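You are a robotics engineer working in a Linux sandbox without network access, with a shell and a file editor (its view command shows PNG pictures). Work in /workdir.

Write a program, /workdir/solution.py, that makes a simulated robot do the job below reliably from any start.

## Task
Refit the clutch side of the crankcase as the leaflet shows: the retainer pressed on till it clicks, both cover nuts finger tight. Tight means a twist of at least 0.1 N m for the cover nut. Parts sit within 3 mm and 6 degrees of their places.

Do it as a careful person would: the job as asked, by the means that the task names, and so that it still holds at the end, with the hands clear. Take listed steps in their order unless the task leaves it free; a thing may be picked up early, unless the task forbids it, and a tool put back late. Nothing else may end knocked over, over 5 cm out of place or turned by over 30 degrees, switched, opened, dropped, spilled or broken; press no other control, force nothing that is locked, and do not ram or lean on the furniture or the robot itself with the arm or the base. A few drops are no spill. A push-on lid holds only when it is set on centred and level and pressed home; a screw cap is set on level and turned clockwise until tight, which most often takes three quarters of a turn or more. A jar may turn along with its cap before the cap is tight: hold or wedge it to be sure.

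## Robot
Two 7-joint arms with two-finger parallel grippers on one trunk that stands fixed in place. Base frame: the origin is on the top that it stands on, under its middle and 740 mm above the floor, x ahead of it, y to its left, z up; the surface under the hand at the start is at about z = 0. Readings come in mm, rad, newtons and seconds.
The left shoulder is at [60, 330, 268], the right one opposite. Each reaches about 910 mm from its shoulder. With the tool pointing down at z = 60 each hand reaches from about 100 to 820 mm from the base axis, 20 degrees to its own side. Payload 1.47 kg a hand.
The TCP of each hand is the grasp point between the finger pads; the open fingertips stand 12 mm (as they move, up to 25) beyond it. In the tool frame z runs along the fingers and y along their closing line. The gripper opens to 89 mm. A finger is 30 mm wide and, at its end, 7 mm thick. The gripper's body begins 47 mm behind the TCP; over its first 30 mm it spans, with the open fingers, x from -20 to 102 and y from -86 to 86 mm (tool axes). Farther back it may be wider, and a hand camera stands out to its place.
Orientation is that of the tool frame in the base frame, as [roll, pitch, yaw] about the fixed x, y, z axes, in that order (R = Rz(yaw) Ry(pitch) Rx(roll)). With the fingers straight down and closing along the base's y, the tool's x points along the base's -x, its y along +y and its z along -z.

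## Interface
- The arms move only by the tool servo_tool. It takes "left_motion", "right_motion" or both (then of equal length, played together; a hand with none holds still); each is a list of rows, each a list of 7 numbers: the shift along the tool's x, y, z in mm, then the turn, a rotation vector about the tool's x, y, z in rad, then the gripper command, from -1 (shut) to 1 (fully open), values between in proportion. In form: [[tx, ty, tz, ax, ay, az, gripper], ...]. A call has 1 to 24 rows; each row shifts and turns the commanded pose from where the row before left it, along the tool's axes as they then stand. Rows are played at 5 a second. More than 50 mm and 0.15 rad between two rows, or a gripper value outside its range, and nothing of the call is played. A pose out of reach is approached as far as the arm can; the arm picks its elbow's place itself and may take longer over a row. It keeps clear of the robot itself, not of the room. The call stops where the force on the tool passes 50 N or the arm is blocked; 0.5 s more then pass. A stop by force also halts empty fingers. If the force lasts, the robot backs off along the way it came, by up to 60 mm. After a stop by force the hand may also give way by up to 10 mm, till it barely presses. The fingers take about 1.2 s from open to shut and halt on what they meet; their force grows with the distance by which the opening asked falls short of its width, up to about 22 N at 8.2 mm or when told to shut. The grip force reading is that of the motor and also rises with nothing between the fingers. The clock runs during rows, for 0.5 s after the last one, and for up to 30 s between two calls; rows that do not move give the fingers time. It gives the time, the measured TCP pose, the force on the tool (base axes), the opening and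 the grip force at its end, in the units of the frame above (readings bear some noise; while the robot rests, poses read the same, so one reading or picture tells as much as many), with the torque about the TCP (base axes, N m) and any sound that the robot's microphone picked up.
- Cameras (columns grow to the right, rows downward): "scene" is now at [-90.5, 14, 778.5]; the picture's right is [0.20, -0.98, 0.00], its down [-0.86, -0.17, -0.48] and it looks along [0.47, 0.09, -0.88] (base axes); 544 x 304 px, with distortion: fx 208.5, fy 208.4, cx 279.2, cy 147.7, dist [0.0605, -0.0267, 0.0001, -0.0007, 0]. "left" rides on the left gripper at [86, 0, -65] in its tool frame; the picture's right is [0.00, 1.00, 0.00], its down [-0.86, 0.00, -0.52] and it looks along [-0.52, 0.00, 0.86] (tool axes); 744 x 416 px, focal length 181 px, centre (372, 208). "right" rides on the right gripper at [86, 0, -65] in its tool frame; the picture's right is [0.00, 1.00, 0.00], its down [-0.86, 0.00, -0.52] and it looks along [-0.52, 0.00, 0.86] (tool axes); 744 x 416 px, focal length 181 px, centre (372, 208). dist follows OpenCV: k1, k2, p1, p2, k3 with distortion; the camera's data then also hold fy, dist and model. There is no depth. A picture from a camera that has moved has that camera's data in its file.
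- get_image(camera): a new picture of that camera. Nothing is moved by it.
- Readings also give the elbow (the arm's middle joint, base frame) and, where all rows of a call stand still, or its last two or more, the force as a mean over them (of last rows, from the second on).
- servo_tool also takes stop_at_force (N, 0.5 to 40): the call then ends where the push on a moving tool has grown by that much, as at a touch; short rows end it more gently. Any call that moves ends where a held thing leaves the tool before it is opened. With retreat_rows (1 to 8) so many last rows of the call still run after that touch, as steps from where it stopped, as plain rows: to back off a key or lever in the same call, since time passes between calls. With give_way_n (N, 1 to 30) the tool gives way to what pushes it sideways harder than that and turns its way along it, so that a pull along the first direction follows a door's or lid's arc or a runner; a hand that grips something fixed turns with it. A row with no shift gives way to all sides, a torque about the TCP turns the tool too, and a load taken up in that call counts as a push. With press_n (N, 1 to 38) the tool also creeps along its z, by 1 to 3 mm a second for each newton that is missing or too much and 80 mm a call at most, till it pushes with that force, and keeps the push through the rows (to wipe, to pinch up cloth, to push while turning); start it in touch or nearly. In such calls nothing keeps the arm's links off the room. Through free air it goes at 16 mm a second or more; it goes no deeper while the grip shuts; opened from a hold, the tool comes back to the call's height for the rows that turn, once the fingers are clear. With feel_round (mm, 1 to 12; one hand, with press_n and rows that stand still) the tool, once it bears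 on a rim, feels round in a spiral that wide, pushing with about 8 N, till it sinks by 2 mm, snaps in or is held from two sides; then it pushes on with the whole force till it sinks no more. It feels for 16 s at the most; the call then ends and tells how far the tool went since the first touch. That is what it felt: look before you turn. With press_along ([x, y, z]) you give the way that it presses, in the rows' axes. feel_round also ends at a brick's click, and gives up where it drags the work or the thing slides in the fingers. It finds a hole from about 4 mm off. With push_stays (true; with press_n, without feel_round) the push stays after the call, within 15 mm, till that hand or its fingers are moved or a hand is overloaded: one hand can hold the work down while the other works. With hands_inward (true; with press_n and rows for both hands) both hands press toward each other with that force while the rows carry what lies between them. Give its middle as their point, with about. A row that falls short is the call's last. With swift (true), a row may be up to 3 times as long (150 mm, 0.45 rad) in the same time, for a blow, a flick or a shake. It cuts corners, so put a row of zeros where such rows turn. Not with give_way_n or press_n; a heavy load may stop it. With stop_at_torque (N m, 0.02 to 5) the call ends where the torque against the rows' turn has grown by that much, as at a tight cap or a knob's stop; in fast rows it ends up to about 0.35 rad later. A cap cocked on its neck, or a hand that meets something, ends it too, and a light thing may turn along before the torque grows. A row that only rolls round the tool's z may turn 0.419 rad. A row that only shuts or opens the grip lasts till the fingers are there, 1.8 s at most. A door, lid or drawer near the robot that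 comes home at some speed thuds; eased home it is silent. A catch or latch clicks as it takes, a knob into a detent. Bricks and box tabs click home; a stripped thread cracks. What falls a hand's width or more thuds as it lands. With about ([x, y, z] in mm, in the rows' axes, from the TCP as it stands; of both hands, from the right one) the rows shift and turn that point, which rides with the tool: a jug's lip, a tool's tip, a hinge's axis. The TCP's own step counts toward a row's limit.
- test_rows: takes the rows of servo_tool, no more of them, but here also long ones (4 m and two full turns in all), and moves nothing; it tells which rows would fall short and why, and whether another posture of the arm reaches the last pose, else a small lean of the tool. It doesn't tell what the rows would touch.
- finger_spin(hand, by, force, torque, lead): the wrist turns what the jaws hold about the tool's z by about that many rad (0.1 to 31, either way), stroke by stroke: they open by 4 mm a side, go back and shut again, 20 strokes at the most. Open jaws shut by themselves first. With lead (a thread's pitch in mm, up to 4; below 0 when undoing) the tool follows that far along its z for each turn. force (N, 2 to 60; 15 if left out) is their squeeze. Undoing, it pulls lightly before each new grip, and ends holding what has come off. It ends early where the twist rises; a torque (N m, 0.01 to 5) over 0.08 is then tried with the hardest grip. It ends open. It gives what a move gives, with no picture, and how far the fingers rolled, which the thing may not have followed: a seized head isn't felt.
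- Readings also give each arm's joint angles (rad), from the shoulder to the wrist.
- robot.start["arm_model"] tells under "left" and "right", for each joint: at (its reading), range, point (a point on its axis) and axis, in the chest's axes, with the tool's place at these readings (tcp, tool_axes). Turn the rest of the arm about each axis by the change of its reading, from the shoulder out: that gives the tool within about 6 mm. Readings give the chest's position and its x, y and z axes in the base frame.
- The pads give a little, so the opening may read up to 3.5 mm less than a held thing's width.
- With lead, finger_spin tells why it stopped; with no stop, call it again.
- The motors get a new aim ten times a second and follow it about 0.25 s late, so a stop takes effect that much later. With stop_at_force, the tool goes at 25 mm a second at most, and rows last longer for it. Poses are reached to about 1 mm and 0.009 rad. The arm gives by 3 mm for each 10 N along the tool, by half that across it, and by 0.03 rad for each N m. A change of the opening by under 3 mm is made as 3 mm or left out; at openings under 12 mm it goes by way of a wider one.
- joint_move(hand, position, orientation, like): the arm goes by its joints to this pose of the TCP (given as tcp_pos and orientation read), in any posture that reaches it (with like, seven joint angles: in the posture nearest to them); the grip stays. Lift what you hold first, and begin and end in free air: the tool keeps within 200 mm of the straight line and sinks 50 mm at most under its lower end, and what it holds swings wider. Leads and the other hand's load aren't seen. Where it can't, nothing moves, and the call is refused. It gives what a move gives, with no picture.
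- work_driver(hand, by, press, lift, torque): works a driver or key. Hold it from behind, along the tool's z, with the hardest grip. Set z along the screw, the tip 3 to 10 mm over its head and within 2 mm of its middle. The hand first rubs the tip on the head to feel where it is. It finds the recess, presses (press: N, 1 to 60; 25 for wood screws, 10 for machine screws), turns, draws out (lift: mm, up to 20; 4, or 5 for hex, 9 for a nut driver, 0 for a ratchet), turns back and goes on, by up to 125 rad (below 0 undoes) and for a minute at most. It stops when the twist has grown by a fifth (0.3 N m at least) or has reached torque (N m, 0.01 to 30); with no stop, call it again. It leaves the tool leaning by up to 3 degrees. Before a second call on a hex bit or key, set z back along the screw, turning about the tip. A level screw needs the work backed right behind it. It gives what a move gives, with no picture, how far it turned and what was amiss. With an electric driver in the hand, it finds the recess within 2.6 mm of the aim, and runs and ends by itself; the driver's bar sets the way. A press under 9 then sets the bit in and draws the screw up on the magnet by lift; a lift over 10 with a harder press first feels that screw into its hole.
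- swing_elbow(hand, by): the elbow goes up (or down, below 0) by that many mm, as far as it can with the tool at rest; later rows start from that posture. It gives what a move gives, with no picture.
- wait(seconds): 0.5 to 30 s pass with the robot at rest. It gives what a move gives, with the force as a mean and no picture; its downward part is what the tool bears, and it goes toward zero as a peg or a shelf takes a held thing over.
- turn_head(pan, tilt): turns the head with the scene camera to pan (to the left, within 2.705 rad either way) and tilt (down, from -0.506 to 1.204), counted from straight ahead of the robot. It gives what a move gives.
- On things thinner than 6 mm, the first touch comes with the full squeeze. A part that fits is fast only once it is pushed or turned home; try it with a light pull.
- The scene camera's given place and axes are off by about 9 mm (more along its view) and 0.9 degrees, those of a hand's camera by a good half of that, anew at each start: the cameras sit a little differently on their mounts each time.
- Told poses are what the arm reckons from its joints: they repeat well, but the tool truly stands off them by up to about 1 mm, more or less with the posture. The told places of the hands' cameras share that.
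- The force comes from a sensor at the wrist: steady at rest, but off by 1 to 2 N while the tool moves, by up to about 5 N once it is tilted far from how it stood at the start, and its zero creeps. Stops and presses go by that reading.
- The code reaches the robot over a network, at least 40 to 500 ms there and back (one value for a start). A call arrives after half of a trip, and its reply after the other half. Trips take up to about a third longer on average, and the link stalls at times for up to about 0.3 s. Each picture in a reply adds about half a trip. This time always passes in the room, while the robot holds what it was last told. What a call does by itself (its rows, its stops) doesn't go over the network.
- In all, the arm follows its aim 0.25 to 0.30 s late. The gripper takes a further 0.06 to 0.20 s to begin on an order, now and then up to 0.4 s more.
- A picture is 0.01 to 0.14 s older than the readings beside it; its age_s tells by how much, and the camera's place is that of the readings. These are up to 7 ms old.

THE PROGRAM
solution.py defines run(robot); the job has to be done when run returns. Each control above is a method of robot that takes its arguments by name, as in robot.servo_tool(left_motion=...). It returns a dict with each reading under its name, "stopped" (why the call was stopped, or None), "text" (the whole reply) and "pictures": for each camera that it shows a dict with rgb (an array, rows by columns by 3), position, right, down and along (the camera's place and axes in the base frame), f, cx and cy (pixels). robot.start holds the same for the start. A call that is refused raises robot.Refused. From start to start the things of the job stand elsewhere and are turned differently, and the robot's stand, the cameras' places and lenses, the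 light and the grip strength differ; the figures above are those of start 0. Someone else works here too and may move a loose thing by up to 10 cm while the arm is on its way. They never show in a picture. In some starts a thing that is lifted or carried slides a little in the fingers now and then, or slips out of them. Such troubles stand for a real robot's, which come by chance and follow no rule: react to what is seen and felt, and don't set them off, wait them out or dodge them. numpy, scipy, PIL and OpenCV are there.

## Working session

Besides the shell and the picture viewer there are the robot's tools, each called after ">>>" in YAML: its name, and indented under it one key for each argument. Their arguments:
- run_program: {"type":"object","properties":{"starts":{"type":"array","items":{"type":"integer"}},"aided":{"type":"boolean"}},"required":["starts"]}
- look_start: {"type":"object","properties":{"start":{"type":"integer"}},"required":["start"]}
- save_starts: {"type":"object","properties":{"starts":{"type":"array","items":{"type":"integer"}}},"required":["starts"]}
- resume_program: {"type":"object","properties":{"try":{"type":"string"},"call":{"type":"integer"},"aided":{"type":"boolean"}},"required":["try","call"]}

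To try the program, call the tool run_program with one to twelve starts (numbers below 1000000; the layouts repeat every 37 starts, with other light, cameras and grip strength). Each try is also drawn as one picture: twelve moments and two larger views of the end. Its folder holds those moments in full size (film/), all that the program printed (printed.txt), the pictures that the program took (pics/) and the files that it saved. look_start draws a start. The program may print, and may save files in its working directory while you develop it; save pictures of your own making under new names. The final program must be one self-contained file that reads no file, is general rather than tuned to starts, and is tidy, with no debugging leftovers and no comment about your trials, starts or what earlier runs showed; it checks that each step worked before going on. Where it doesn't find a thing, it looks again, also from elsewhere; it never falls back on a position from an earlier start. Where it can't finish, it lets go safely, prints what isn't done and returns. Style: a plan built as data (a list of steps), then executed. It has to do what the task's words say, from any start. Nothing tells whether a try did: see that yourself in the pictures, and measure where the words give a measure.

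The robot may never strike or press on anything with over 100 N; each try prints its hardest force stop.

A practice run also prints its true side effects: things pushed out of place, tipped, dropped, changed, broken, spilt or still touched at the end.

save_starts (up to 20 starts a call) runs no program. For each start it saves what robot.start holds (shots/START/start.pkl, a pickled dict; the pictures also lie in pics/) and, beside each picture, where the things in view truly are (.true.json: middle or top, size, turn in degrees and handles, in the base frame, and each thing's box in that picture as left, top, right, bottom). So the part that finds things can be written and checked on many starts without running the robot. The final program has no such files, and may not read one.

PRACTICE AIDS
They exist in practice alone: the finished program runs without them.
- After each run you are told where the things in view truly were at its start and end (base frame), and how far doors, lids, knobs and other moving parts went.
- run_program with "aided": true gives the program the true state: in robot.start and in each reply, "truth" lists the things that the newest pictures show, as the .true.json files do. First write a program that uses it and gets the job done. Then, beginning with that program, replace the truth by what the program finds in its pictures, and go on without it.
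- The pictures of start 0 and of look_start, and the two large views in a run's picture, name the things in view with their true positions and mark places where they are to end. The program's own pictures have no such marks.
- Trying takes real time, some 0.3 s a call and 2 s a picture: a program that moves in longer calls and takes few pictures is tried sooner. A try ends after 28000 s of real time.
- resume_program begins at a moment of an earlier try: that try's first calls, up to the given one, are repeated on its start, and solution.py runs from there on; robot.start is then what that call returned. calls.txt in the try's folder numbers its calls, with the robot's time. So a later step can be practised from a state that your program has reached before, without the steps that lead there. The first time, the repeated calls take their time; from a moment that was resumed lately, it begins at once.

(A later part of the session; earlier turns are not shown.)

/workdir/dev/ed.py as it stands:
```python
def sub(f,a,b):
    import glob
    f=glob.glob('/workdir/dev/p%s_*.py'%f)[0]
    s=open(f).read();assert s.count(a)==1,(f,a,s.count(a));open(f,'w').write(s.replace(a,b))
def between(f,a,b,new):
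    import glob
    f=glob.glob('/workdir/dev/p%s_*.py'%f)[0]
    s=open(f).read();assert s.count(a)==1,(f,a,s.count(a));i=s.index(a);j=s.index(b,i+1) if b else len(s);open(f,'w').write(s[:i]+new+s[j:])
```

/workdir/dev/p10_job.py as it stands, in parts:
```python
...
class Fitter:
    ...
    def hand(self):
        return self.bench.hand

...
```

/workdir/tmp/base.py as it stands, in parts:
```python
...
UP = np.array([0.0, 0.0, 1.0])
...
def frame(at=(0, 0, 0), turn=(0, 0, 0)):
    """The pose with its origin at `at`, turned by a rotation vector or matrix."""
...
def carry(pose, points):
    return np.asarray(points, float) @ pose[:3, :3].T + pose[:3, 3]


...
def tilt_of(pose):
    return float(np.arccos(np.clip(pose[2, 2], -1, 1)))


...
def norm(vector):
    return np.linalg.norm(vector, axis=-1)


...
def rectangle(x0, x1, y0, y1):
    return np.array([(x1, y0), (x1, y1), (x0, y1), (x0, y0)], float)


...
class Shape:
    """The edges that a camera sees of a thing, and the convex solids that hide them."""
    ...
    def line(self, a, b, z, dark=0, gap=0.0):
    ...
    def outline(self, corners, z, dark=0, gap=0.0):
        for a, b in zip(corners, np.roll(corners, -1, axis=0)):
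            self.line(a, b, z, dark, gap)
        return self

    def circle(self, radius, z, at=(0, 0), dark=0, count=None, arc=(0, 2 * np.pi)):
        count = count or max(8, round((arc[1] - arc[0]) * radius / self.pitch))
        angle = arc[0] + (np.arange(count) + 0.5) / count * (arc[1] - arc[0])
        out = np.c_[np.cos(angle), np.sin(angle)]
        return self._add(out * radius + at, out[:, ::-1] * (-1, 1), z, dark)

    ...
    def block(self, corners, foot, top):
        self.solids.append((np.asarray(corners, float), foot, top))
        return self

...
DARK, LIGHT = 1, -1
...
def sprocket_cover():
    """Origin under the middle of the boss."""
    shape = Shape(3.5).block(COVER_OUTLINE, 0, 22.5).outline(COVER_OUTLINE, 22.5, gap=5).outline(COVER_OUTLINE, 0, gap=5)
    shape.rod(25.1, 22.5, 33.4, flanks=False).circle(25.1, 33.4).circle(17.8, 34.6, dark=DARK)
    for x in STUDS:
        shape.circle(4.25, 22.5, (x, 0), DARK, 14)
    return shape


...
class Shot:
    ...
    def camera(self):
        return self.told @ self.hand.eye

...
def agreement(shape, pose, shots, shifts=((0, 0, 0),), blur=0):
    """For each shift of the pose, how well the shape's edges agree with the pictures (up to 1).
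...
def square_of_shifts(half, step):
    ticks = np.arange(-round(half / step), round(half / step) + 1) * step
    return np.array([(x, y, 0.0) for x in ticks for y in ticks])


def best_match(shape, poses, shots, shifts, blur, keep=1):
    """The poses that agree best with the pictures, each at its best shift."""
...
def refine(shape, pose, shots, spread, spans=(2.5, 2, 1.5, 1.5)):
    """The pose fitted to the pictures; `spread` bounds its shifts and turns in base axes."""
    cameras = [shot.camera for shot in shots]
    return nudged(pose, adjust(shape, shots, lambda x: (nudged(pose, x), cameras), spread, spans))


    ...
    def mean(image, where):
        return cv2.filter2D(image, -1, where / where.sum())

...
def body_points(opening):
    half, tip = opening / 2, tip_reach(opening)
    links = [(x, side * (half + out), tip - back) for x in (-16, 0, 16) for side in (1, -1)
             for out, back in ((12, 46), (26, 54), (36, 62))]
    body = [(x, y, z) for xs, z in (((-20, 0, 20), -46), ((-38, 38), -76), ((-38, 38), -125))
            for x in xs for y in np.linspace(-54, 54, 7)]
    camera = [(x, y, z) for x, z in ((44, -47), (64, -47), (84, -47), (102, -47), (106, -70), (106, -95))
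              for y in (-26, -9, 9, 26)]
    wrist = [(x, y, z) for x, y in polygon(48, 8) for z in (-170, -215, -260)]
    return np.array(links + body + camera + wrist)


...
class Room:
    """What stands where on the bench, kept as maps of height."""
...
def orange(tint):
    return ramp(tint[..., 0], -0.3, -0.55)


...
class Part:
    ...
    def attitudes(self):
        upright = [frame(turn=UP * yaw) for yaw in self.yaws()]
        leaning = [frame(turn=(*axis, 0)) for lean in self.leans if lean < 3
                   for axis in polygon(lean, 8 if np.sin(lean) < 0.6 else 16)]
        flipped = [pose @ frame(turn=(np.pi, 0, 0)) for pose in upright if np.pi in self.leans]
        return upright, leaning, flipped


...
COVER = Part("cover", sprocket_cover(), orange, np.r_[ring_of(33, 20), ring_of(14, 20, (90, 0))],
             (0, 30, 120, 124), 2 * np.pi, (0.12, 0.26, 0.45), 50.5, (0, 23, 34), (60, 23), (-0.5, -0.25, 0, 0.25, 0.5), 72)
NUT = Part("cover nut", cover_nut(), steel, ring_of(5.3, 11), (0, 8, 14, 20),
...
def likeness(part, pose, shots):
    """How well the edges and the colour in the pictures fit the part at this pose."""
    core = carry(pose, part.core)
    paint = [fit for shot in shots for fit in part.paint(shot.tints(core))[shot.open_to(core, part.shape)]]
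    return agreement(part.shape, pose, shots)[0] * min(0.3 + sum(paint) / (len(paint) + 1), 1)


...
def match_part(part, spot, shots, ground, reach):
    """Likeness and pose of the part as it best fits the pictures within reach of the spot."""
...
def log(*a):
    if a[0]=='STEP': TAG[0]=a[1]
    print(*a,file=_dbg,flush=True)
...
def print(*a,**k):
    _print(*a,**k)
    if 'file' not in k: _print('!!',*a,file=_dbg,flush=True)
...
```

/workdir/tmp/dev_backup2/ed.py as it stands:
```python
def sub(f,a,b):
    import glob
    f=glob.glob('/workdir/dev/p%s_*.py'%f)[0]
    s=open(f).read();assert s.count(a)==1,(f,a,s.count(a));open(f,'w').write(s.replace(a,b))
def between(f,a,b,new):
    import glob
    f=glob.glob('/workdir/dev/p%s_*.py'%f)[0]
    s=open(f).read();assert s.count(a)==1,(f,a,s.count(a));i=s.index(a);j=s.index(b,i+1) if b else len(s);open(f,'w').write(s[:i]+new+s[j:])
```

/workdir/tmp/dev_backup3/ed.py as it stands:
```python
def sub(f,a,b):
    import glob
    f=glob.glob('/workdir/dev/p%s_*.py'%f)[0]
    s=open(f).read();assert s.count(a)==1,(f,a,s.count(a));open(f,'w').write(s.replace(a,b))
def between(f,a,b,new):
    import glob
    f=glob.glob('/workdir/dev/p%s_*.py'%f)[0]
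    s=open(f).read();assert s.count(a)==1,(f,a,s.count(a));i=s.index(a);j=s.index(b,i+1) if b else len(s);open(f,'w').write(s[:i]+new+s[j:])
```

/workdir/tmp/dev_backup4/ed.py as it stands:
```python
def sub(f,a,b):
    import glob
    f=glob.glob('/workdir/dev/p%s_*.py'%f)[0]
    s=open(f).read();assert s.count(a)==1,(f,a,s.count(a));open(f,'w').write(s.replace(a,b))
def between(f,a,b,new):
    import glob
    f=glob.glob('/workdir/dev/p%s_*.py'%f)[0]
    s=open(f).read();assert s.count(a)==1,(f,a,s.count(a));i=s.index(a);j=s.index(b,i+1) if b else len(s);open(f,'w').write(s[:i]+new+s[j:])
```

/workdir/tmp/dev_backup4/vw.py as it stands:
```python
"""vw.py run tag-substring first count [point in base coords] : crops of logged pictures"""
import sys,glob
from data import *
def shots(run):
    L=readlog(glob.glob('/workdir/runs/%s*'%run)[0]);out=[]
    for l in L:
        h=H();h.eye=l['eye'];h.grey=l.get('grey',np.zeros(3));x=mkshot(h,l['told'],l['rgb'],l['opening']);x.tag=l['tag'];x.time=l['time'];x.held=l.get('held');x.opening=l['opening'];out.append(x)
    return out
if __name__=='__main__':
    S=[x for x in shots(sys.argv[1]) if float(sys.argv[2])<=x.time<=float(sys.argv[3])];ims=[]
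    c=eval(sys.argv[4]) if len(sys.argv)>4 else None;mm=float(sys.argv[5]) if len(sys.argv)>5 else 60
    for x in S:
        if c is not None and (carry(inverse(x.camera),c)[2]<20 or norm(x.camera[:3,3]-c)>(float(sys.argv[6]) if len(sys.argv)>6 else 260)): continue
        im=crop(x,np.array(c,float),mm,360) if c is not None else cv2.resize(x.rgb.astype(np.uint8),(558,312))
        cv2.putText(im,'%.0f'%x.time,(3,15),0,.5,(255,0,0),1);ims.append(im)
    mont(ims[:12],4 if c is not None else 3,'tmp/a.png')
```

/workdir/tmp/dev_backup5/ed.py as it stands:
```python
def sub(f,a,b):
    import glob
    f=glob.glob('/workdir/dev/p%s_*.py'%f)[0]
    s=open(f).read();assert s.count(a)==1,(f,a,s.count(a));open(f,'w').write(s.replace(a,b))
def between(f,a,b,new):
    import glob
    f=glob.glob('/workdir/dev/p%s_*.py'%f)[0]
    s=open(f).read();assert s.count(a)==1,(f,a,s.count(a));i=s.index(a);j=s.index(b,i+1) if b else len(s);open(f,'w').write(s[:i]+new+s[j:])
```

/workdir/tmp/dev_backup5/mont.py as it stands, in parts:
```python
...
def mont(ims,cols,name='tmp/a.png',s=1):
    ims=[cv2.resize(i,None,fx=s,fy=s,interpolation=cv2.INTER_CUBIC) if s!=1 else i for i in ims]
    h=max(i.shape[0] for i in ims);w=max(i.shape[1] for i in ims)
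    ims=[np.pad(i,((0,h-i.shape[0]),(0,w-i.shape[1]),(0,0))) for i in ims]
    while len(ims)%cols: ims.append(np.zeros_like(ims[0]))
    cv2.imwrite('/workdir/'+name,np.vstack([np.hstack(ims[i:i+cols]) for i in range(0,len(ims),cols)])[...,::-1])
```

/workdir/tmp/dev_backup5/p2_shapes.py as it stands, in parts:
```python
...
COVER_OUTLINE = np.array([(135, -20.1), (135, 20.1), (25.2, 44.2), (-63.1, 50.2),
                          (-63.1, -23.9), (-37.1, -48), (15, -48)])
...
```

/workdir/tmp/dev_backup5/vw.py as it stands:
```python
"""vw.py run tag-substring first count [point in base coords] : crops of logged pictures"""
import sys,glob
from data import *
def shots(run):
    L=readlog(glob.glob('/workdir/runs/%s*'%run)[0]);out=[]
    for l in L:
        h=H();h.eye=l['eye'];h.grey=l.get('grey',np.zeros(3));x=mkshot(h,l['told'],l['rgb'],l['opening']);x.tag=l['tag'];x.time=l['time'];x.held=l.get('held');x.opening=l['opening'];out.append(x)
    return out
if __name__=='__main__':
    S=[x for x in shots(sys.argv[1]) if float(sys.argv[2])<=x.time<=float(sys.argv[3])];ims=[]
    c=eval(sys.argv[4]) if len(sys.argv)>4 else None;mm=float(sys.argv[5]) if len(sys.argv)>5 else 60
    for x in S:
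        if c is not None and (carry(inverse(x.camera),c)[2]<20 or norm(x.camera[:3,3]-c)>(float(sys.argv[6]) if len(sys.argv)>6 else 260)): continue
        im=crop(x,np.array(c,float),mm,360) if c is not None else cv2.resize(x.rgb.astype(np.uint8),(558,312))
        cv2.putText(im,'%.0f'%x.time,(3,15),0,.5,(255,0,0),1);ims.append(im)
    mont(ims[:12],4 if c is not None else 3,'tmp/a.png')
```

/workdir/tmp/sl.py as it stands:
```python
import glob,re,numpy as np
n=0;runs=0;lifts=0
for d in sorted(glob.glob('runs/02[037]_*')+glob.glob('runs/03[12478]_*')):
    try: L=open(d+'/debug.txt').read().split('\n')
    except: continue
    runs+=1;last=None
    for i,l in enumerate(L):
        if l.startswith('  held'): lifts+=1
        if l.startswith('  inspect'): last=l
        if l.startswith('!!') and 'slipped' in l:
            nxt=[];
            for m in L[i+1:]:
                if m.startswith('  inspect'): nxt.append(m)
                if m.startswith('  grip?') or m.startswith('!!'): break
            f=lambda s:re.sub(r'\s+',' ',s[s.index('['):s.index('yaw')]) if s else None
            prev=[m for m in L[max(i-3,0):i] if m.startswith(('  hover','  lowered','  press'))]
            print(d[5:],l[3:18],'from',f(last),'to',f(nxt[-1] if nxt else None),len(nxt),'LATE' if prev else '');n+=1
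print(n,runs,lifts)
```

>>> resume_program:
  try: "038_start89"
  call: 291

```text
start 89: the program ran to its end; ended at 813 s after 53 calls; force stops 0; side effects: none; picture: runs/044_start89/film.png
truly, at the start (base frame, mm): needle bearing middle [570.0, 218.0, 7.0], turned 1.0 degrees; clutch drum middle [430.0, 586.0, 18.0], turned -115.0 degrees; rim sprocket middle [525.0, 427.0, 14.0], turned 71.0 degrees; steel side plate middle [154.0, 197.0, 23.0], turned -155.0 degrees; sprocket cover middle [193.0, -97.0, 18.0], turned 43.0 degrees; push-on retainer middle [307.0, 390.0, 5.0], turned -7.0 degrees; cover nut middle [459.0, 156.0, 6.0], turned 102.0 degrees; cover nut middle [228.0, 305.0, 6.0], turned 55.0 degrees; clutch leaflet middle [558.0, 6.0, 133.0], turned -138.0 degrees; square parts board middle [520.0, 520.0, 8.0], turned -113.0 degrees
truly, at the end (base frame, mm): clutch drum middle [395.0, 320.0, 68.0], turned -75.0 degrees; rim sprocket middle [395.0, 321.0, 73.0], turned 43.0 degrees; steel side plate middle [334.0, 70.0, 1.0], turned -150.0 degrees; sprocket cover middle [193.0, -97.0, 18.0], turned 43.0 degrees; cover nut middle [459.0, 156.0, 6.0], turned 102.0 degrees; cover nut middle [228.0, 305.0, 6.0], turned 55.0 degrees; narrow parts board middle [115.0, 178.0, 11.0], turned -155.0 degrees; clutch leaflet middle [558.0, 6.0, 133.0], turned -138.0 degrees; square parts board middle [520.0, 520.0, 8.0], turned -113.0 degrees
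90 0 to -114.0 False tip in tool [ 89.58  -0.57 -66.19] [0.9 2.  0.2] [-0.15, 0.12, -0.09]
100 0 to -114.0 False tip in tool [100.37   0.26 -67.98] [1.  0.7 0.3] [-0.09, 0.12, -0.07]
108 0 to -114.0 False tip in tool [109.08  -1.48 -82.17] [1.  1.3 0.8] [-0.04, 0.13, -0.08]
116 0 to -114.0 True tip in tool [ 115.73    0.17 -115.2 ] [ 0.8  1.4 -0.4] [-0.2, 0.08, -0.07]
80 0 to -114.0 False tip in tool [ 79.96  -0.13 -71.85] [0.9 2.1 0.7] [-0.11, 0.12, -0.08]
70 0 to -114.0 False tip in tool [ 70.39  -0.3  -80.34] [ 1.   1.8 -0.4] [-0.23, 0.1, -0.09]
60 0 to -102.0 False tip in tool [ 59.94  -0.44 -82.66] [1.3 1.3 0.3] [-0.11, 0.14, -0.11]
50 0 to -90.0 False tip in tool [ 49.78   0.01 -76.9 ] [ 1.1  1.3 -0.5] [-0.2, 0.12, -0.09]
95 14 to -114.0 False tip in tool [ 96.42  13.07 -64.2 ] [ 0.9  1.3 -0.2] [-0.19, 0.09, -0.06]
95 22 to -114.0 False tip in tool [  96.11   21.08 -101.84] [0.7 1.1 1.3] [-0.01, 0.15, -0.03]
95 30 to -114.0 False tip in tool [  95.62   29.8  -102.32] [0.9 1.3 0.8] [-0.1, 0.14, -0.05]
95 38 to -114.0 False tip in tool [  96.46   38.96 -109.37] [ 0.8  1.  -0.2] [-0.18, 0.12, -0.06]
65 14 to -114.0 False tip in tool [ 66.15  13.47 -85.76] [ 1.1  1.4 -0.4] [-0.2, 0.12, -0.09]
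65 22 to -114.0 False tip in tool [ 65.72  21.82 -86.24] [0.6 0.7 1.3] [0.01, 0.11, -0.03]
65 30 to -114.0 False tip in tool [ 65.82  30.08 -86.  ] [1.3 1.4 0.1] [-0.16, 0.12, -0.12]
```

```bash
cd /workdir/dev; export OMP_NUM_THREADS=1; python - <<'E'
from ed import *
sub(5,'''    camera = [(x, y, z) for x, z in ((44, -47), (64, -47), (84, -47), (102, -47), (106, -70), (106, -95))
              for y in (-26, -9, 9, 26)]''','''    camera = [(x, y, z) for x, z, half in ((48, -72, 26), (66, -72, 26), (84, -61, 19), (102, -60, 19), (106, -90, 26))
              for y in np.linspace(-half, half, 4)]''')
E
python t_34.py
```

```text
axis in case [ -23.85 -193.48  267.95] [ 636.12 -187.47  267.95]
60 4255 3894 193 93 19 22
    [ 16.  -79.6  38.4] tilt 179.6 yaw 90.0 w 25.0 fing 5.2 body 11.9 all 5.4 cost 6.8 [ 8.16 -0.   30.88] [-0.   -0.01 -1.  ]
    [ 14.7 -84.7  35.4] tilt 171.6 yaw 102.3 w 25.0 fing 4.1 body 6.0 all 4.7 cost 4.8 [13.16 -0.   27.88] [ 0.15  0.01 -0.99]
    [ 17.7 -84.7  38.5] tilt 171.6 yaw 77.7 w 16.0 fing 2.4 body 17.9 all 2.4 cost 6.0 [13.16  0.   31.02] [-0.15  0.01 -0.99]
    [ 16.  -76.6  39.2] tilt 162.4 yaw 90.0 w 25.0 fing -5.1 body 0.5 all -4.8 cost 9.0 [14.39  0.   28.74] [-0.   -0.3  -0.95]
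    [ 14.1 -79.3  31.5] tilt 159.8 yaw 99.8 w 25.0 fing -18.9 body -16.2 all -18.3 cost 6.8 [14.39 -0.   20.74] [ 0.2  -0.28 -0.94]
    [ 18.6 -76.4  31.8] tilt 151.8 yaw -98.3 w 25.0 fing -20.7 body -14.8 all -20.1 cost 4.6 [-14.86  -0.    20.04] [-0.22 -0.42 -0.88]
50 4255 3894 193 110 20 23
    [ 16.  -79.6  38.4] tilt 179.6 yaw 90.0 w 25.0 fing 5.2 body 11.9 all 5.4 cost 6.8 [ 8.16 -0.   30.88] [-0.   -0.01 -1.  ]
    [ 14.7 -84.7  35.4] tilt 171.6 yaw 102.3 w 25.0 fing 4.1 body 6.0 all 4.7 cost 4.8 [13.16 -0.   27.88] [ 0.15  0.01 -0.99]
    [ 17.7 -84.7  38.5] tilt 171.6 yaw 77.7 w 16.0 fing 2.4 body 17.9 all 2.4 cost 6.0 [13.16  0.   31.02] [-0.15  0.01 -0.99]
    [ 16.  -76.6  39.2] tilt 162.4 yaw 90.0 w 25.0 fing -5.1 body 0.5 all -4.8 cost 9.0 [14.39  0.   28.74] [-0.   -0.3  -0.95]
    [ 14.1 -79.3  31.5] tilt 159.8 yaw 99.8 w 25.0 fing -18.9 body -16.2 all -18.3 cost 6.8 [14.39 -0.   20.74] [ 0.2  -0.28 -0.94]
    [ 16.  -75.2  33.8] tilt 153.8 yaw -90.0 w 25.0 fing -13.3 body -19.7 all -19.7 cost 3.8 [-14.86   0.    22.04] [-0.   -0.44 -0.9 ]
40 4255 3894 193 143 25 28
    [ 16.  -83.4  37.4] tilt 171.8 yaw 90.0 w 25.0 fing 5.6 body 22.8 all 5.9 cost 7.0 [ 7.44  0.   31.3 ] [-0.    0.14 -0.99]
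    [ 14.7 -84.7  35.4] tilt 171.6 yaw 102.3 w 25.0 fing 4.1 body 6.0 all 4.7 cost 4.8 [13.16 -0.   27.88] [ 0.15  0.01 -0.99]
    [ 16.  -80.5  39.8] tilt 171.0 yaw 90.0 w 16.0 fing 4.4 body 3.7 all 3.7 cost 7.1 [13.82  0.   30.5 ] [-0.   -0.16 -0.99]
    [ 17.7 -84.7  38.5] tilt 171.6 yaw 77.7 w 16.0 fing 2.4 body 17.9 all 2.4 cost 6.0 [13.16  0.   31.02] [-0.15  0.01 -0.99]
    [ 16.  -76.6  39.2] tilt 162.4 yaw -90.0 w 25.0 fing -5.1 body 0.5 all -4.8 cost 6.6 [-14.39   0.    28.74] [-0.   -0.3  -0.95]
    [ 18.7 -78.1  35.2] tilt 159.8 yaw -99.8 w 25.0 fing -15.1 body 0.1 all -14.5 cost 4.4 [-14.39  -0.    24.74] [-0.2  -0.28 -0.94]
```

```bash
cd /workdir; python tmp/sl.py | cut -c1-140; grep -h "lowered" runs/034_start60/debug.txt | head -3; python - <<'E'
import re
t=open('/workdir/runs/034_start60/calls.txt').read().split('\n')
print(len(t));print('\n'.join(x[:200] for x in t[100:104]))
E
```

```text
020_start42 second cover nu from [128.3 -74.3 5.1] tilt 41.1  to [ -10.4 -103.6 0.3] tilt 0.0  3 
020_start44 rim sprocket on from [ 81. 122.7 0.1] tilt 0.0  to [160.4 27.3 6.2] tilt 0.0  14 
020_start71 needle bearing  from [-143.7 132.5 -0.4] tilt 0.0  to [-142. 128.1 7.6] tilt 88.0  2 
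023_start57 rim sprocket on from [-189.7 -85.3 8.9] tilt 30.9  to [-253.7 226.9 7.7] tilt 69.3  15 
023_start64 rim sprocket on from [ -89. -233. -0.5] tilt 0.2  to [-39.7 -91. -0.5] tilt 0.0  3 
023_start64 rim sprocket on from [-39.7 -91. -0.5] tilt 0.0  to [ 116.9 -112.6 3. ] tilt 0.0  15 
027_start39 second cover nu from [201.7 126. -0.2] tilt 0.0  to [210.6 128.5 0.5] tilt 0.0  3 
027_start41 clutch drum on  from [-368.7 -81.5 -0. ] tilt 0.5  to [159. 109. 0.2] tilt 0.0  15 
027_start46 needle bearing  from [-187.3 85.2 10.1] tilt 0.0  to [ 307.2 -137.6 0.3] tilt 0.0  17 
027_start46 first cover nut from [ 307.2 -137.6 0.3] tilt 0.0  to [ 79.3 176.9 -0.3] tilt 0.0  5 
027_start94 cover on the st from [415.1 181.9 0.2] tilt 0.2  to [133.3 166.5 -1.2] tilt 0.0  5 
027_start94 first cover nut from [133.3 166.5 -1.2] tilt 0.0  to [100.1 66.2 7.3] tilt 0.0  6 
031_start50 cover on the st from [324.8 32.8 0.7] tilt 0.2  to [124. 165.3 -0.4] tilt 0.0  8 
032_start37 cover on the st from [228.5 142.3 1.3] tilt 0.3  to [477.7 105.2 -0.3] tilt 0.0  7 
032_start37 second cover nu from [477.7 105.2 -0.3] tilt 0.0  to [442.3 109. -0.6] tilt 0.0  3 
034_start61 first cover nut from [139.1 137.9 -0.1] tilt 0.0  to [95.4 68.1 8.3] tilt 0.0  8 
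034_start69 cover on the st from [304.4 103.6 1.1] tilt 1.2  to [296.8 110.5 1.5] tilt 0.4  4 
034_start69 second cover nu from [411. -39.4 0.6] tilt 0.0  to [158.3 13.9 8.7] tilt 0.0  6 
037_start73 clutch drum on  from [-350.2 18.3 6.1] tilt 11.5  to [-363.7 13.9 -0.4] tilt 0.0  2 
037_start76 rim sprocket on from [ -26.1 -135. 0.3] tilt 0.0  to [ -25.3 -106.6 -0.1] tilt 0.0  4 
037_start78 rim sprocket on from [ -30.9 -125.5 0.4] tilt 0.3  to [ -28.7 -122.9 0.1] tilt 0.0  2 
037_start78 first cover nut from [332.8 -26.7 0.3] tilt 0.0  to [158.8 108.7 0.4] tilt 0.0  3 
037_start79 retainer presse from [-68.5 -92.9 13.6] tilt 119.3  to [ -41.9 -111.8 -0.8] tilt 0.0  3 
038_start85 clutch drum on  from [ 19.2 170.9 -0.1] tilt 0.0  to [ 8.4 127.3 0.2] tilt 0.3  3 
038_start88 side plate on t from [ 201.8 -110.6 22. ] tilt 1.2  to [-216. -182.1 0.1] tilt 1.0  6 LATE
038_start89 rim sprocket on from [-168.5 17.3 9.5] tilt 0.0  to [-163.9 20.2 8. ] tilt 26.1  2 
26 64 647
  lowered [ 0.7  0.4 66.5] tilt 0.3 yaw 135.3 False
  lowered [-0.2  1.  55.7] tilt 0.6 yaw 120.0 True
  lowered [ 0.5  0.6 68.7] tilt 0.1 yaw 120.0 False
287
101 210.9 s servo_tool
102 211.2 s get_image
103 213.0 s servo_tool
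104 216.0 s servo_tool
```

```bash
cd /workdir/dev; export OMP_NUM_THREADS=1; for r in 74 81 82; do echo == $r; grep -A14 "STEP cover" ../runs/038_start$r/debug.txt | grep -a "DROP\|inspect\|STEP" | cut -c1-120 | head -14;  grep -a "truly, at the end" ../runs/038_start$r/printed.txt | grep -o "sprocket cover[^;]*"; done
```

```text
== 74
STEP cover on the studs 457
  inspect cover 0.79 0.79 [227.5 144.5   1.1] tilt 0.3 yaw -20.1
  inspect cover 0.81 0.73 [227.5 144.7   0.8] tilt 0.2 yaw -20.0
  DROP 9 13 [ 47.   54.1 118.9] tilt 0.1 yaw -5.8 489
!! cover on the studs: TEST DROP
STEP cover on the studs 494
  inspect cover 0.06 0.1 [105.2  24.4  26.9] tilt 6.6 yaw 80.6
  inspect cover 0.29 0.33 [ 86.6 169.4  12.5] tilt 7.1 yaw 4.1
  inspect cover 0.36 0.41 [ 85.7 170.8  14.5] tilt 6.1 yaw 3.2
  inspect cover 0.31 0.35 [ 85.9 169.5  11.4] tilt 5.1 yaw 3.7
  inspect cover 0.35 0.38 [ 85.6 171.   14.7] tilt 5.9 yaw 2.7
  inspect cover 0.03 0.03 [281.5 140.2   0.6] tilt 0.6 yaw 159.4
  inspect cover 0.03 0.03 [279.  132.7   3. ] tilt 0.1 yaw 154.5
STEP cover on the studs 720
== 81
STEP cover on the studs 427
  inspect cover 0.74 0.74 [401.5 155.3   1.8] tilt 0.6 yaw 150.6
  inspect cover 0.73 0.63 [401.6 155.3   1.5] tilt 0.1 yaw 150.5
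  DROP 26 30 [ 30.9  38.1 118.8] tilt 0.1 yaw -22.6 456
!! cover on the studs: TEST DROP
STEP cover on the studs 460
  inspect cover 0.07 0.11 [ 2.7 10.5 62.6] tilt 11.4 yaw 13.3
  inspect cover 0.3 0.34 [115.  211.1  16. ] tilt 5.9 yaw -3.2
  inspect cover 0.34 0.36 [115.2 211.   16.2] tilt 6.2 yaw -3.1
  inspect cover 0.29 0.33 [114.9 210.2  15.7] tilt 6.0 yaw -3.0
  inspect cover 0.34 0.38 [115.9 209.6  12.2] tilt 5.9 yaw -3.3
  inspect cover 0.29 0.33 [114.9 210.6  16.4] tilt 6.2 yaw -3.1
  inspect cover 0.35 0.38 [115.  210.2  16.3] tilt 6.3 yaw -2.8
  inspect cover 0.02 0.02 [362.9 103.2   8.9] tilt 0.4 yaw 77.8
== 82
STEP cover on the studs 443
  inspect cover 0.75 0.75 [310.   88.6   1.7] tilt 0.2 yaw 0.9
  inspect cover 0.79 0.75 [309.9  89.1   1.2] tilt 0.1 yaw 1.1
  DROP 11 14 [ 42.1  36.1 118.7] tilt 0.2 yaw 0.1 472
!! cover on the studs: TEST DROP
STEP cover on the studs 476
  inspect cover 0.06 0.1 [25.1 22.4 79.4] tilt 13.4 yaw 1.1
  inspect cover 0.31 0.35 [ 93.6 203.4  16.1] tilt 6.3 yaw -67.1
  inspect cover 0.37 0.39 [ 93.1 202.7  13.9] tilt 5.1 yaw -67.0
  inspect cover 0.31 0.35 [ 93.4 202.7  15.7] tilt 5.9 yaw -67.0
  inspect cover 0.34 0.36 [ 93.9 202.7  15.7] tilt 5.9 yaw -67.4
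  inspect cover 0.25 0.29 [ 95.8 204.3  10.5] tilt 3.9 yaw -69.1
  inspect cover 0.37 0.41 [ 92.5 203.2  14.9] tilt 5.3 yaw -66.8
  inspect cover 0.04 0.04 [320.8  49.4   6.7] tilt 0.1 yaw 66.0
```

```bash
cd /workdir/dev; export OMP_NUM_THREADS=1; cat > t_fc.py <<'E'
from vw import *
from p10_job import *
ims=[]
for run,t0 in (('038_start74',494),('038_start81',460),('038_start82',476)):
    S=[x for x in shots(run) if t0<x.time<t0+130]
    sc=[(orange(x.rgb*0+np.log(x.rgb+12)@np.array([(-1, 0, 1 / 3), (1, 1, 1 / 3), (0, -1, 1 / 3)], np.float32)-x.hand.grey).sum(),i) for i,x in enumerate(S)]
    for s,i in sorted(sc)[::-1][:3]:
        print(run,S[i].time,round(s));ims.append(S[i].rgb.astype(np.uint8))
mont(ims,3,'tmp/a.png',0.9)
E
python t_fc.py
```

```text
038_start74 540.9 25198
038_start74 516.2 23887
038_start74 502.3 19280
038_start81 527.9 34669
038_start81 482.9 27271
038_start81 468.9 27013
038_start82 520.8 35280
038_start82 542.2 28886
038_start82 547.2 27814
```

View /workdir/tmp/a.png

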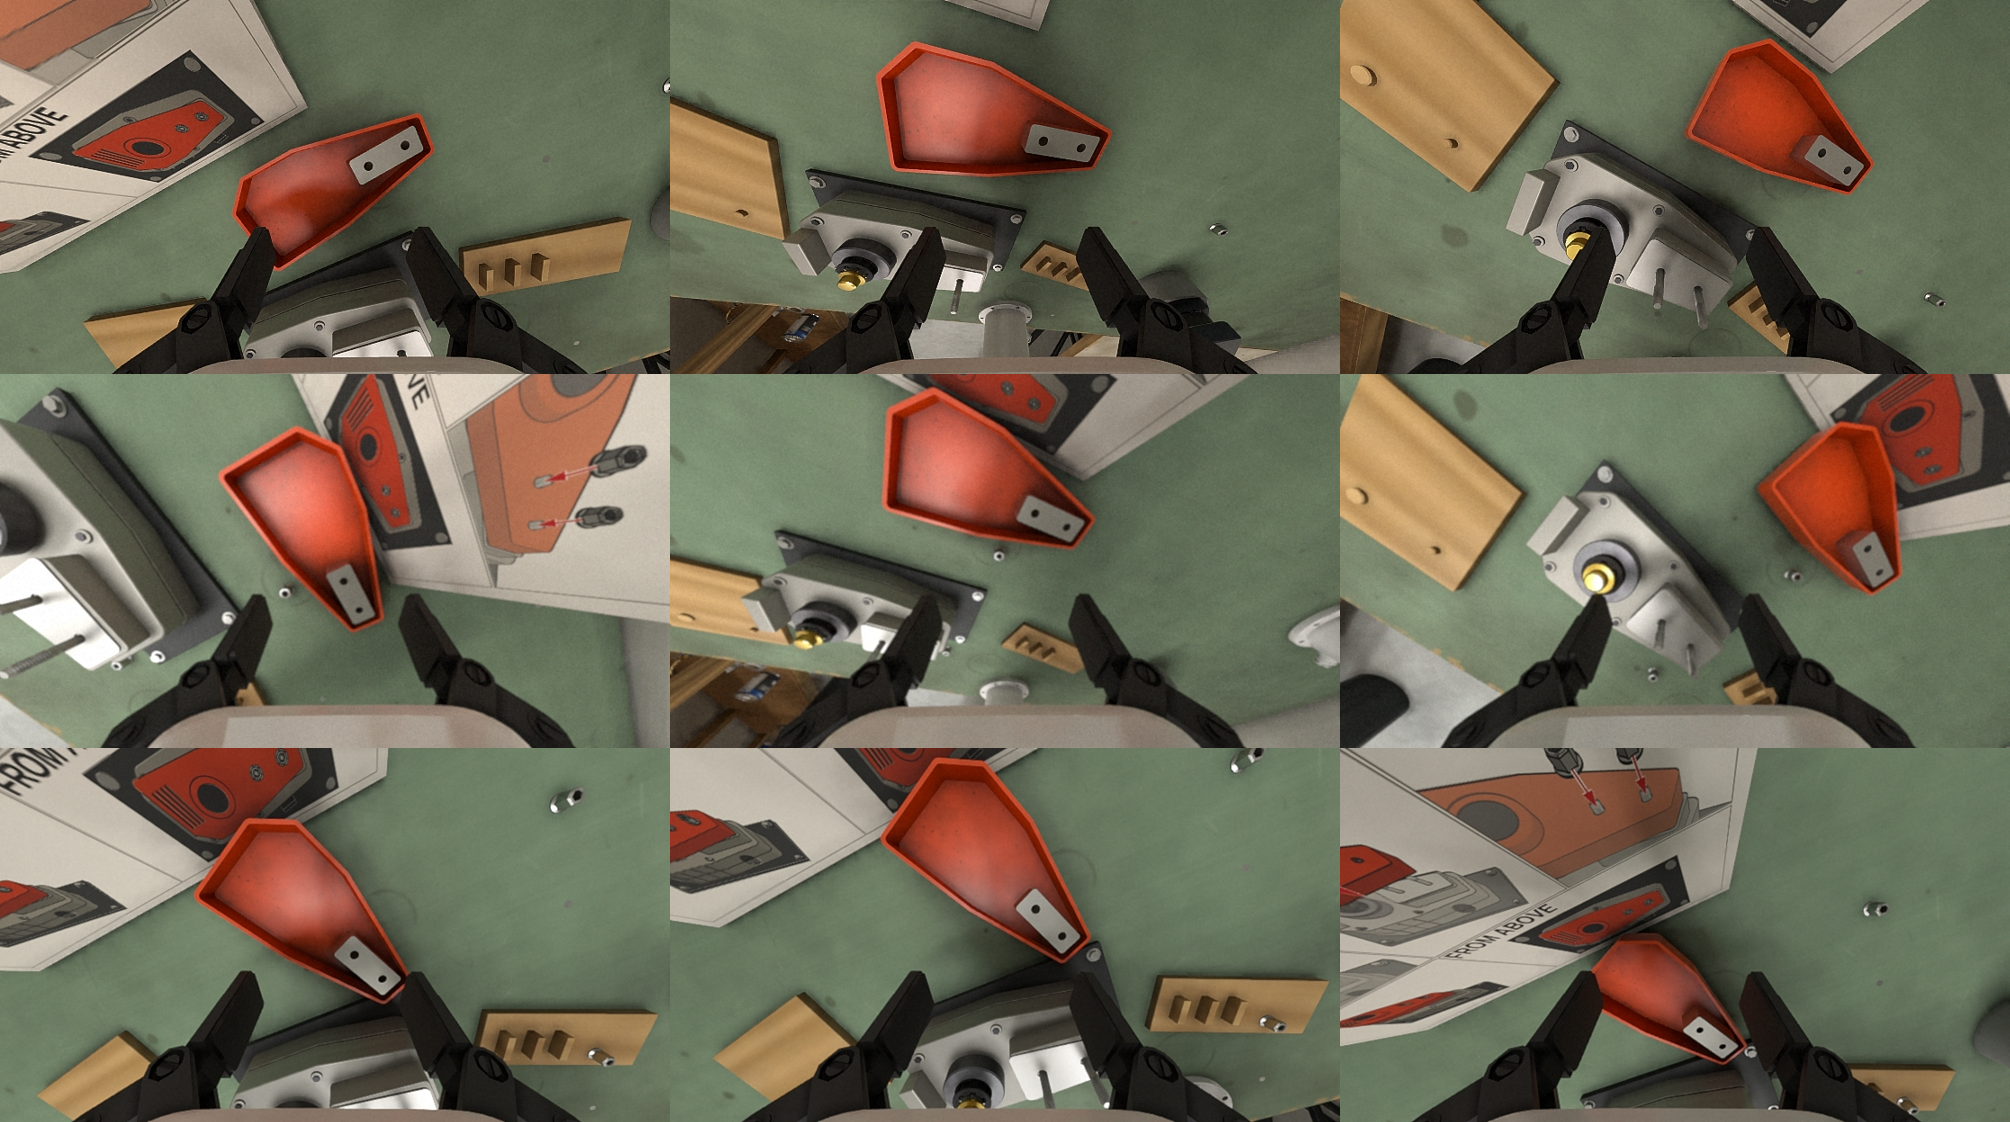

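```bash
cd /workdir/dev; export OMP_NUM_THREADS=1; python - <<'E'
from ed import *
sub(2,'''        shape.circle(4.25, 22.5, (x, 0), DARK, 14)
    return shape
''','''        shape.circle(4.25, 22.5, (x, 0), DARK, 14).circle(4.25, 0, (x, 0), count=14)
    return shape.outline(rectangle(57, 123, -13, 13), 0, gap=3)
''')
sub(7,'''        flipped = [pose @ frame(turn=(np.pi, 0, 0)) for pose in upright if np.pi in self.leans]''','''        flipped = [pose @ frame(turn=(0, lean, 0)) for pose in upright for lean in self.leans if lean > 3]''')
sub(7,'(0.12, 0.26, 0.45), 50.5','(0.12, 0.26, 0.45, 3.04), 50.5')
E
cat > t_fc2.py <<'E'
from vw import *
from p10_job import *
import time,re
ims=[]
for run,t0,ts in (('038_start74',494,(540.9,516.2)),('038_start81',460,(527.9,482.9)),('038_start82',476,(520.8,542.2))):
    S=[x for x in shots(run) if min(abs(x.time-t) for t in ts)<.2]
    x=S[0];o=orange(np.log(x.rgb+12)@np.array([(-1, 0, 1 / 3), (1, 1, 1 / 3), (0, -1, 1 / 3)], np.float32)-x.hand.grey)
    lab,n=ndimage.label(o>.5);k=np.argmax(np.bincount(lab.ravel())[1:])+1;v,u=np.argwhere(lab==k).mean(0)
    d=x.camera[:3,:3]@np.r_[(np.array([u,v])-x.centre)/x.focal,1];c=x.camera[:3,3]+d*(17-x.camera[2,3])/d[2]
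    t=time.time();sc,p=match_part(COVER,c,S,Room(),24)
    print(run,round(sc,2),p[:3,3],np.degrees(tilt_of(p)),np.degrees(np.arcsin(p[2,:2])),carry(p,COVER.corners)[:,2].min(),[round(likeness(COVER,p,[x]),2) for x in S],time.time()-t)
    ims+=[ov(x,[(COVER.shape,p)],660,10) for x in S]
mont(ims,3,'tmp/a.png')
E
python t_fc2.py
```

```text
038_start74 0.54 [451.16 137.39  36.41] 172.94415476276424 [-4.64 -5.3 ] 0.18213901628103457 [np.float64(0.59), np.float64(0.6)] 4.875864028930664
038_start81 0.28 [539.92 167.    46.29] 168.44591048873406 [-6.02 -9.82] 6.6604818498511875 [np.float64(0.38), np.float64(0.33)] 5.820620059967041
038_start82 0.11 [483.71 111.78  10.47] 13.713126438110073 [ 1.43 13.64] -1.76582300191275 [np.float64(0.12), np.float64(0.16)] 5.8561975955963135
```

View /workdir/tmp/a.png

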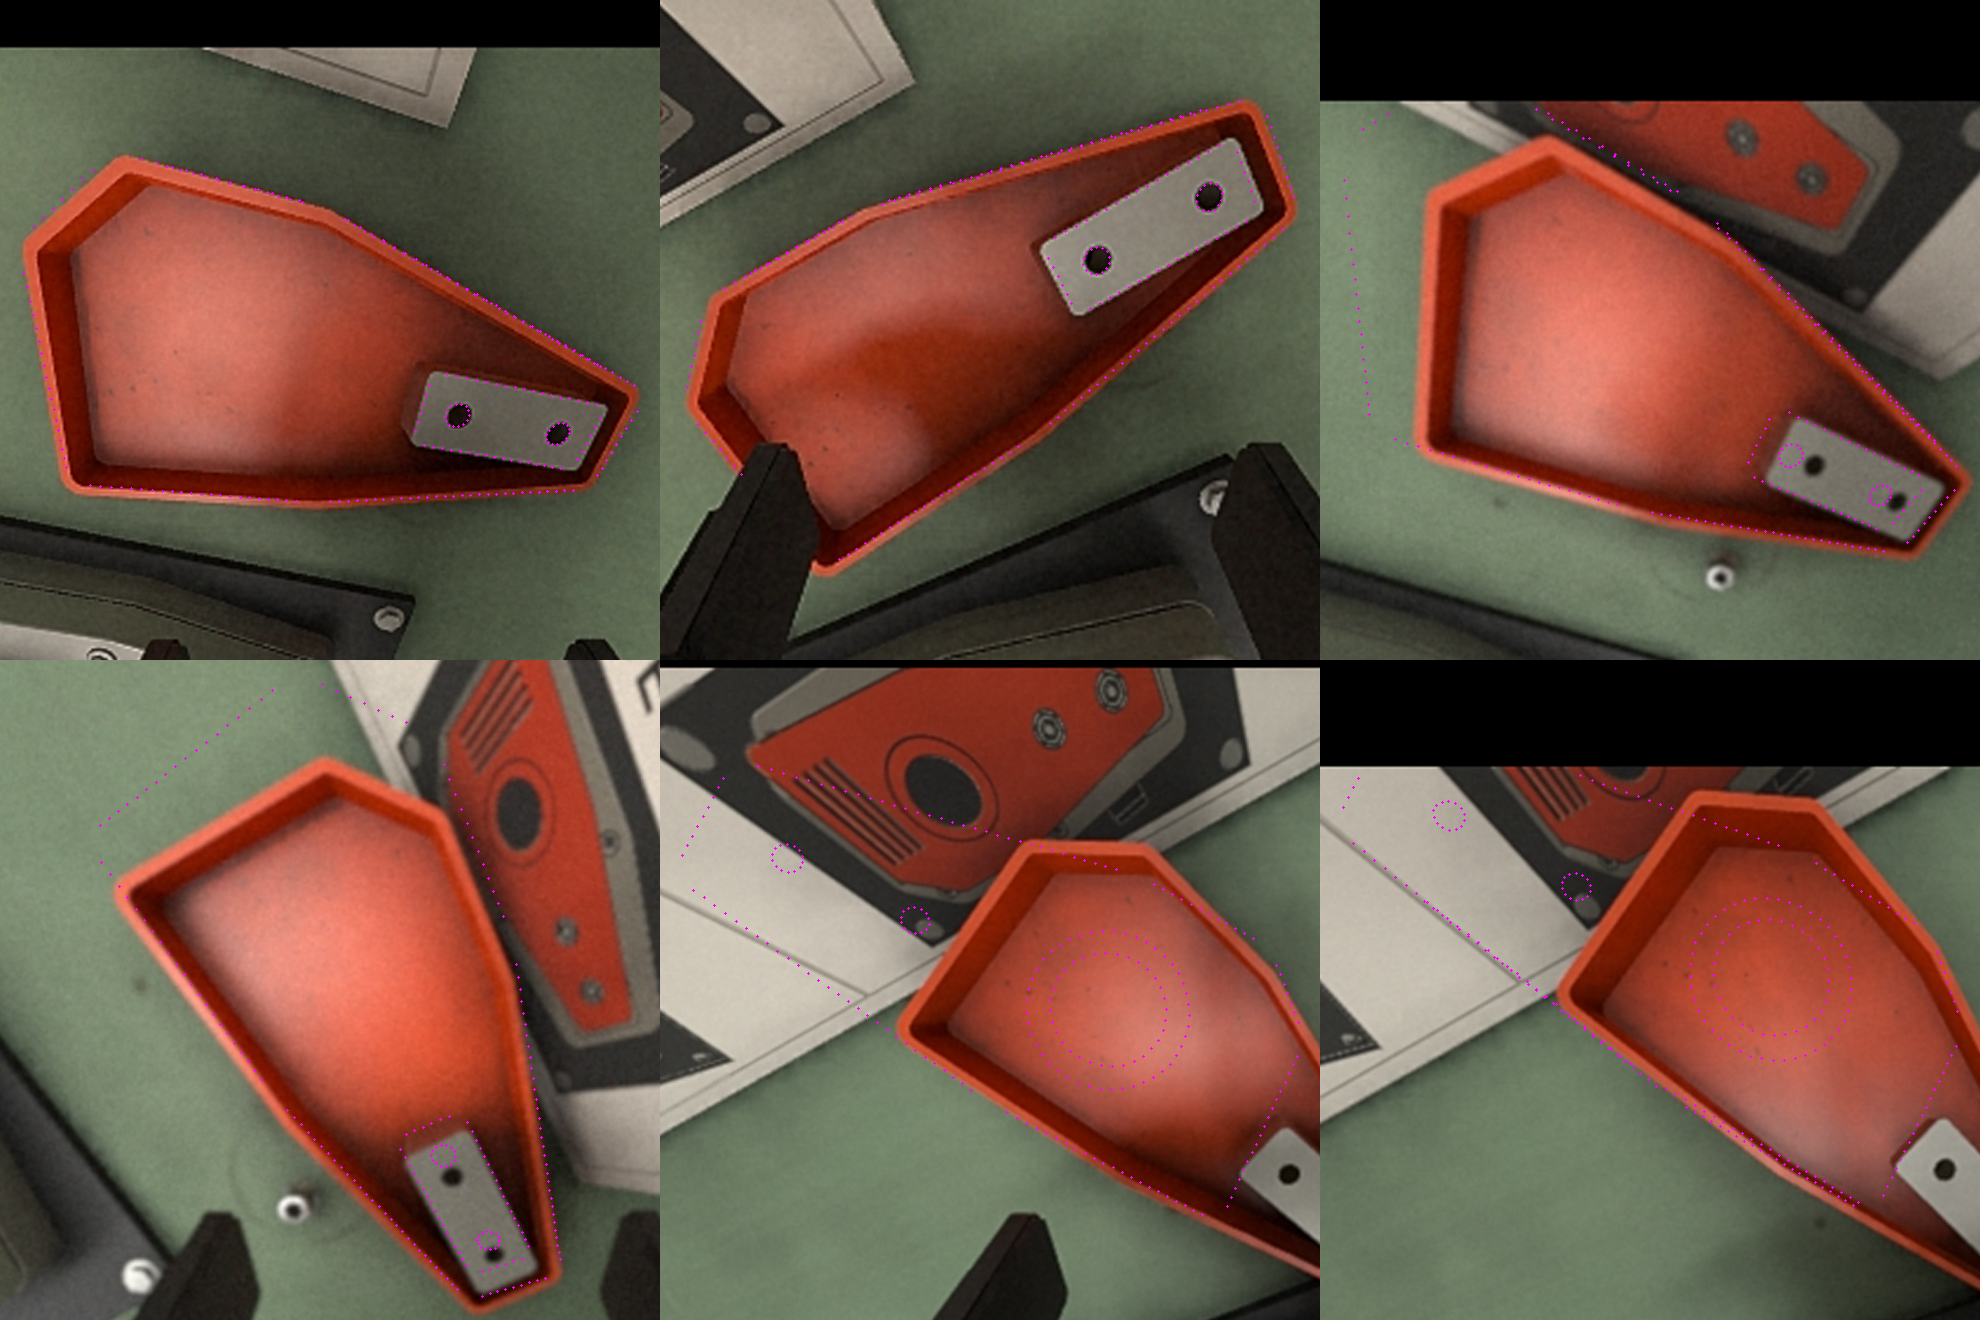

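```bash
cd /workdir/dev; export OMP_NUM_THREADS=1; python - <<'E'
s=open('t_fc2.py').read()
s=s.replace("    t=time.time();sc,p=","    S0=[x for x in shots(run) if t0<x.time<t0+25][1:4];sc,p=match_part(COVER,c,S0,Room(),72);print('  wide',len(S0),round(sc,2),np.degrees(tilt_of(p)));c=carry(p,COVER.middle)\n    print('  one',match_part(COVER,c,S[:1],Room(),24)[0])\n    t=time.time();sc,p=")
open('t_fc2.py','w').write(s)
E
python t_fc2.py
```

```text
  wide 3 0.32 171.99435939608196
  one 0.4692169681021262
038_start74 0.41 [450.05 136.43  35.61] 171.04992225985484 [-6.56 -6.06] -4.168036249905761 [np.float64(0.53), np.float64(0.54)] 6.290784120559692
  wide 3 0.64 174.05007191769982
  one 0.4367567043744599
038_start81 0.49 [530.22 159.8   38.27] 174.12380362419322 [-5.8   0.96] 1.912305964645455 [np.float64(0.55), np.float64(0.53)] 6.1092987060546875
  wide 3 0.53 173.77366872932978
  one 0.5321745490851884
038_start82 0.53 [469.37 112.36  38.07] 174.25729940712444 [-5.73 -0.32] 2.0827614319440357 [np.float64(0.61), np.float64(0.53)] 3.971696376800537
```

```bash
cd /workdir/dev; export OMP_NUM_THREADS=1; cat > t_fc3.py <<'E'
from vw import *
from p10_job import *
import p2_shapes
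ims=[];D=[]
for run,t0,ts,at in (('038_start74',494,(540.9,516.2,502.3),(451,137,38)),('038_start81',460,(527.9,482.9,468.9),(530,160,38)),('038_start82',476,(520.8,542.2,547.2),(469.4,112.4,38))):
    S=[x for x in shots(run) if min(abs(x.time-t) for t in ts)<.2]
    poses=[frame(at,UP*y)@frame(turn=(0,3.04,0)) for y in np.arange(0,6.28,.03)]
    p=best_match(COVER.shape,poses,S,square_of_shifts(6,2),1)[0][1]
    p=refine(COVER.shape,p,S,(3,3,3,.05,.05,.05),(3,2,1.5,1.5))
    print(run,p[:3,3],np.degrees(np.arcsin(p[2,:2])),carry(p,COVER.corners)[:,2].min(),[round(likeness(COVER,p,[x]),2) for x in S])
    D.append((p,S))
    ims+=[ov(x,[(COVER.shape,p)],660,10) for x in S[:2]]
mont(ims,3,'tmp/a.png')
def sc(sh): return np.mean([agreement(sh,p,S)[0] for p,S in D])
def inset(o,d):
    side=np.roll(o,-1,0)-o;n=side[:,::-1]*(1,-1)/norm(side)[:,None];m=np.roll(n,1,0)
    return o-d*(n+m)/(1+(n*m).sum(1))[:,None]
B=lambda:Shape(3.5).block(COVER_OUTLINE,0,22.5)
for d in (-1,-.5,0,.5,1,1.5,2,2.5,3,3.5,4,4.5): print('inset',d,round(sc(B().outline(inset(COVER_OUTLINE,d),0,gap=5)),2),end='; ')
print()
for w in (11.5,12,12.5,13,13.5): print('w',w,round(sc(B().line((60,w),(120,w),0).line((60,-w),(120,-w),0)),2),end='; ')
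print()
for x in (55,56,57,58,59,121,122,123,124,125): print('x',x,round(sc(Shape(1).block(COVER_OUTLINE,0,22.5).line((x,-10),(x,10),0)),2),end='; ')
for r in (3.5,3.8,4.1,4.4): print('r',r,round(sc(B().circle(r,0,(70,0),count=14).circle(r,0,(110,0),count=14)),2),end='; ')
E
python t_fc3.py
```

```text
038_start74 [450.25 136.55  37.37] [-6.09  0.1 ] 0.6456234645973353 [np.float64(0.67), np.float64(0.59), np.float64(0.56)]
038_start81 [530.11 160.3   37.82] [-5.83 -0.  ] 1.7275231676601166 [np.float64(0.72), np.float64(0.54), np.float64(0.53)]
038_start82 [469.61 112.38  38.09] [-5.65 -0.34] 2.2807677231323 [np.float64(0.61), np.float64(0.53), np.float64(0.68)]
inset -1 0.76; inset -0.5 0.84; inset 0 0.86; inset 0.5 0.84; inset 1 0.73; inset 1.5 0.56; inset 2 0.53; inset 2.5 0.72; inset 3 0.86; inset 3.5 0.87; inset 4 0.81; inset 4.5 0.69; 
w 11.5 0.44; w 12 0.74; w 12.5 0.9; w 13 0.94; w 13.5 0.95; 
x 55 0.92; x 56 0.69; x 57 0.24; x 58 0.04; x 59 0.01; x 121 0.1; x 122 0.23; x 123 0.54; x 124 0.88; x 125 0.95; r 3.5 0.84; r 3.8 0.88; r 4.1 0.89; r 4.4 0.89; 
```

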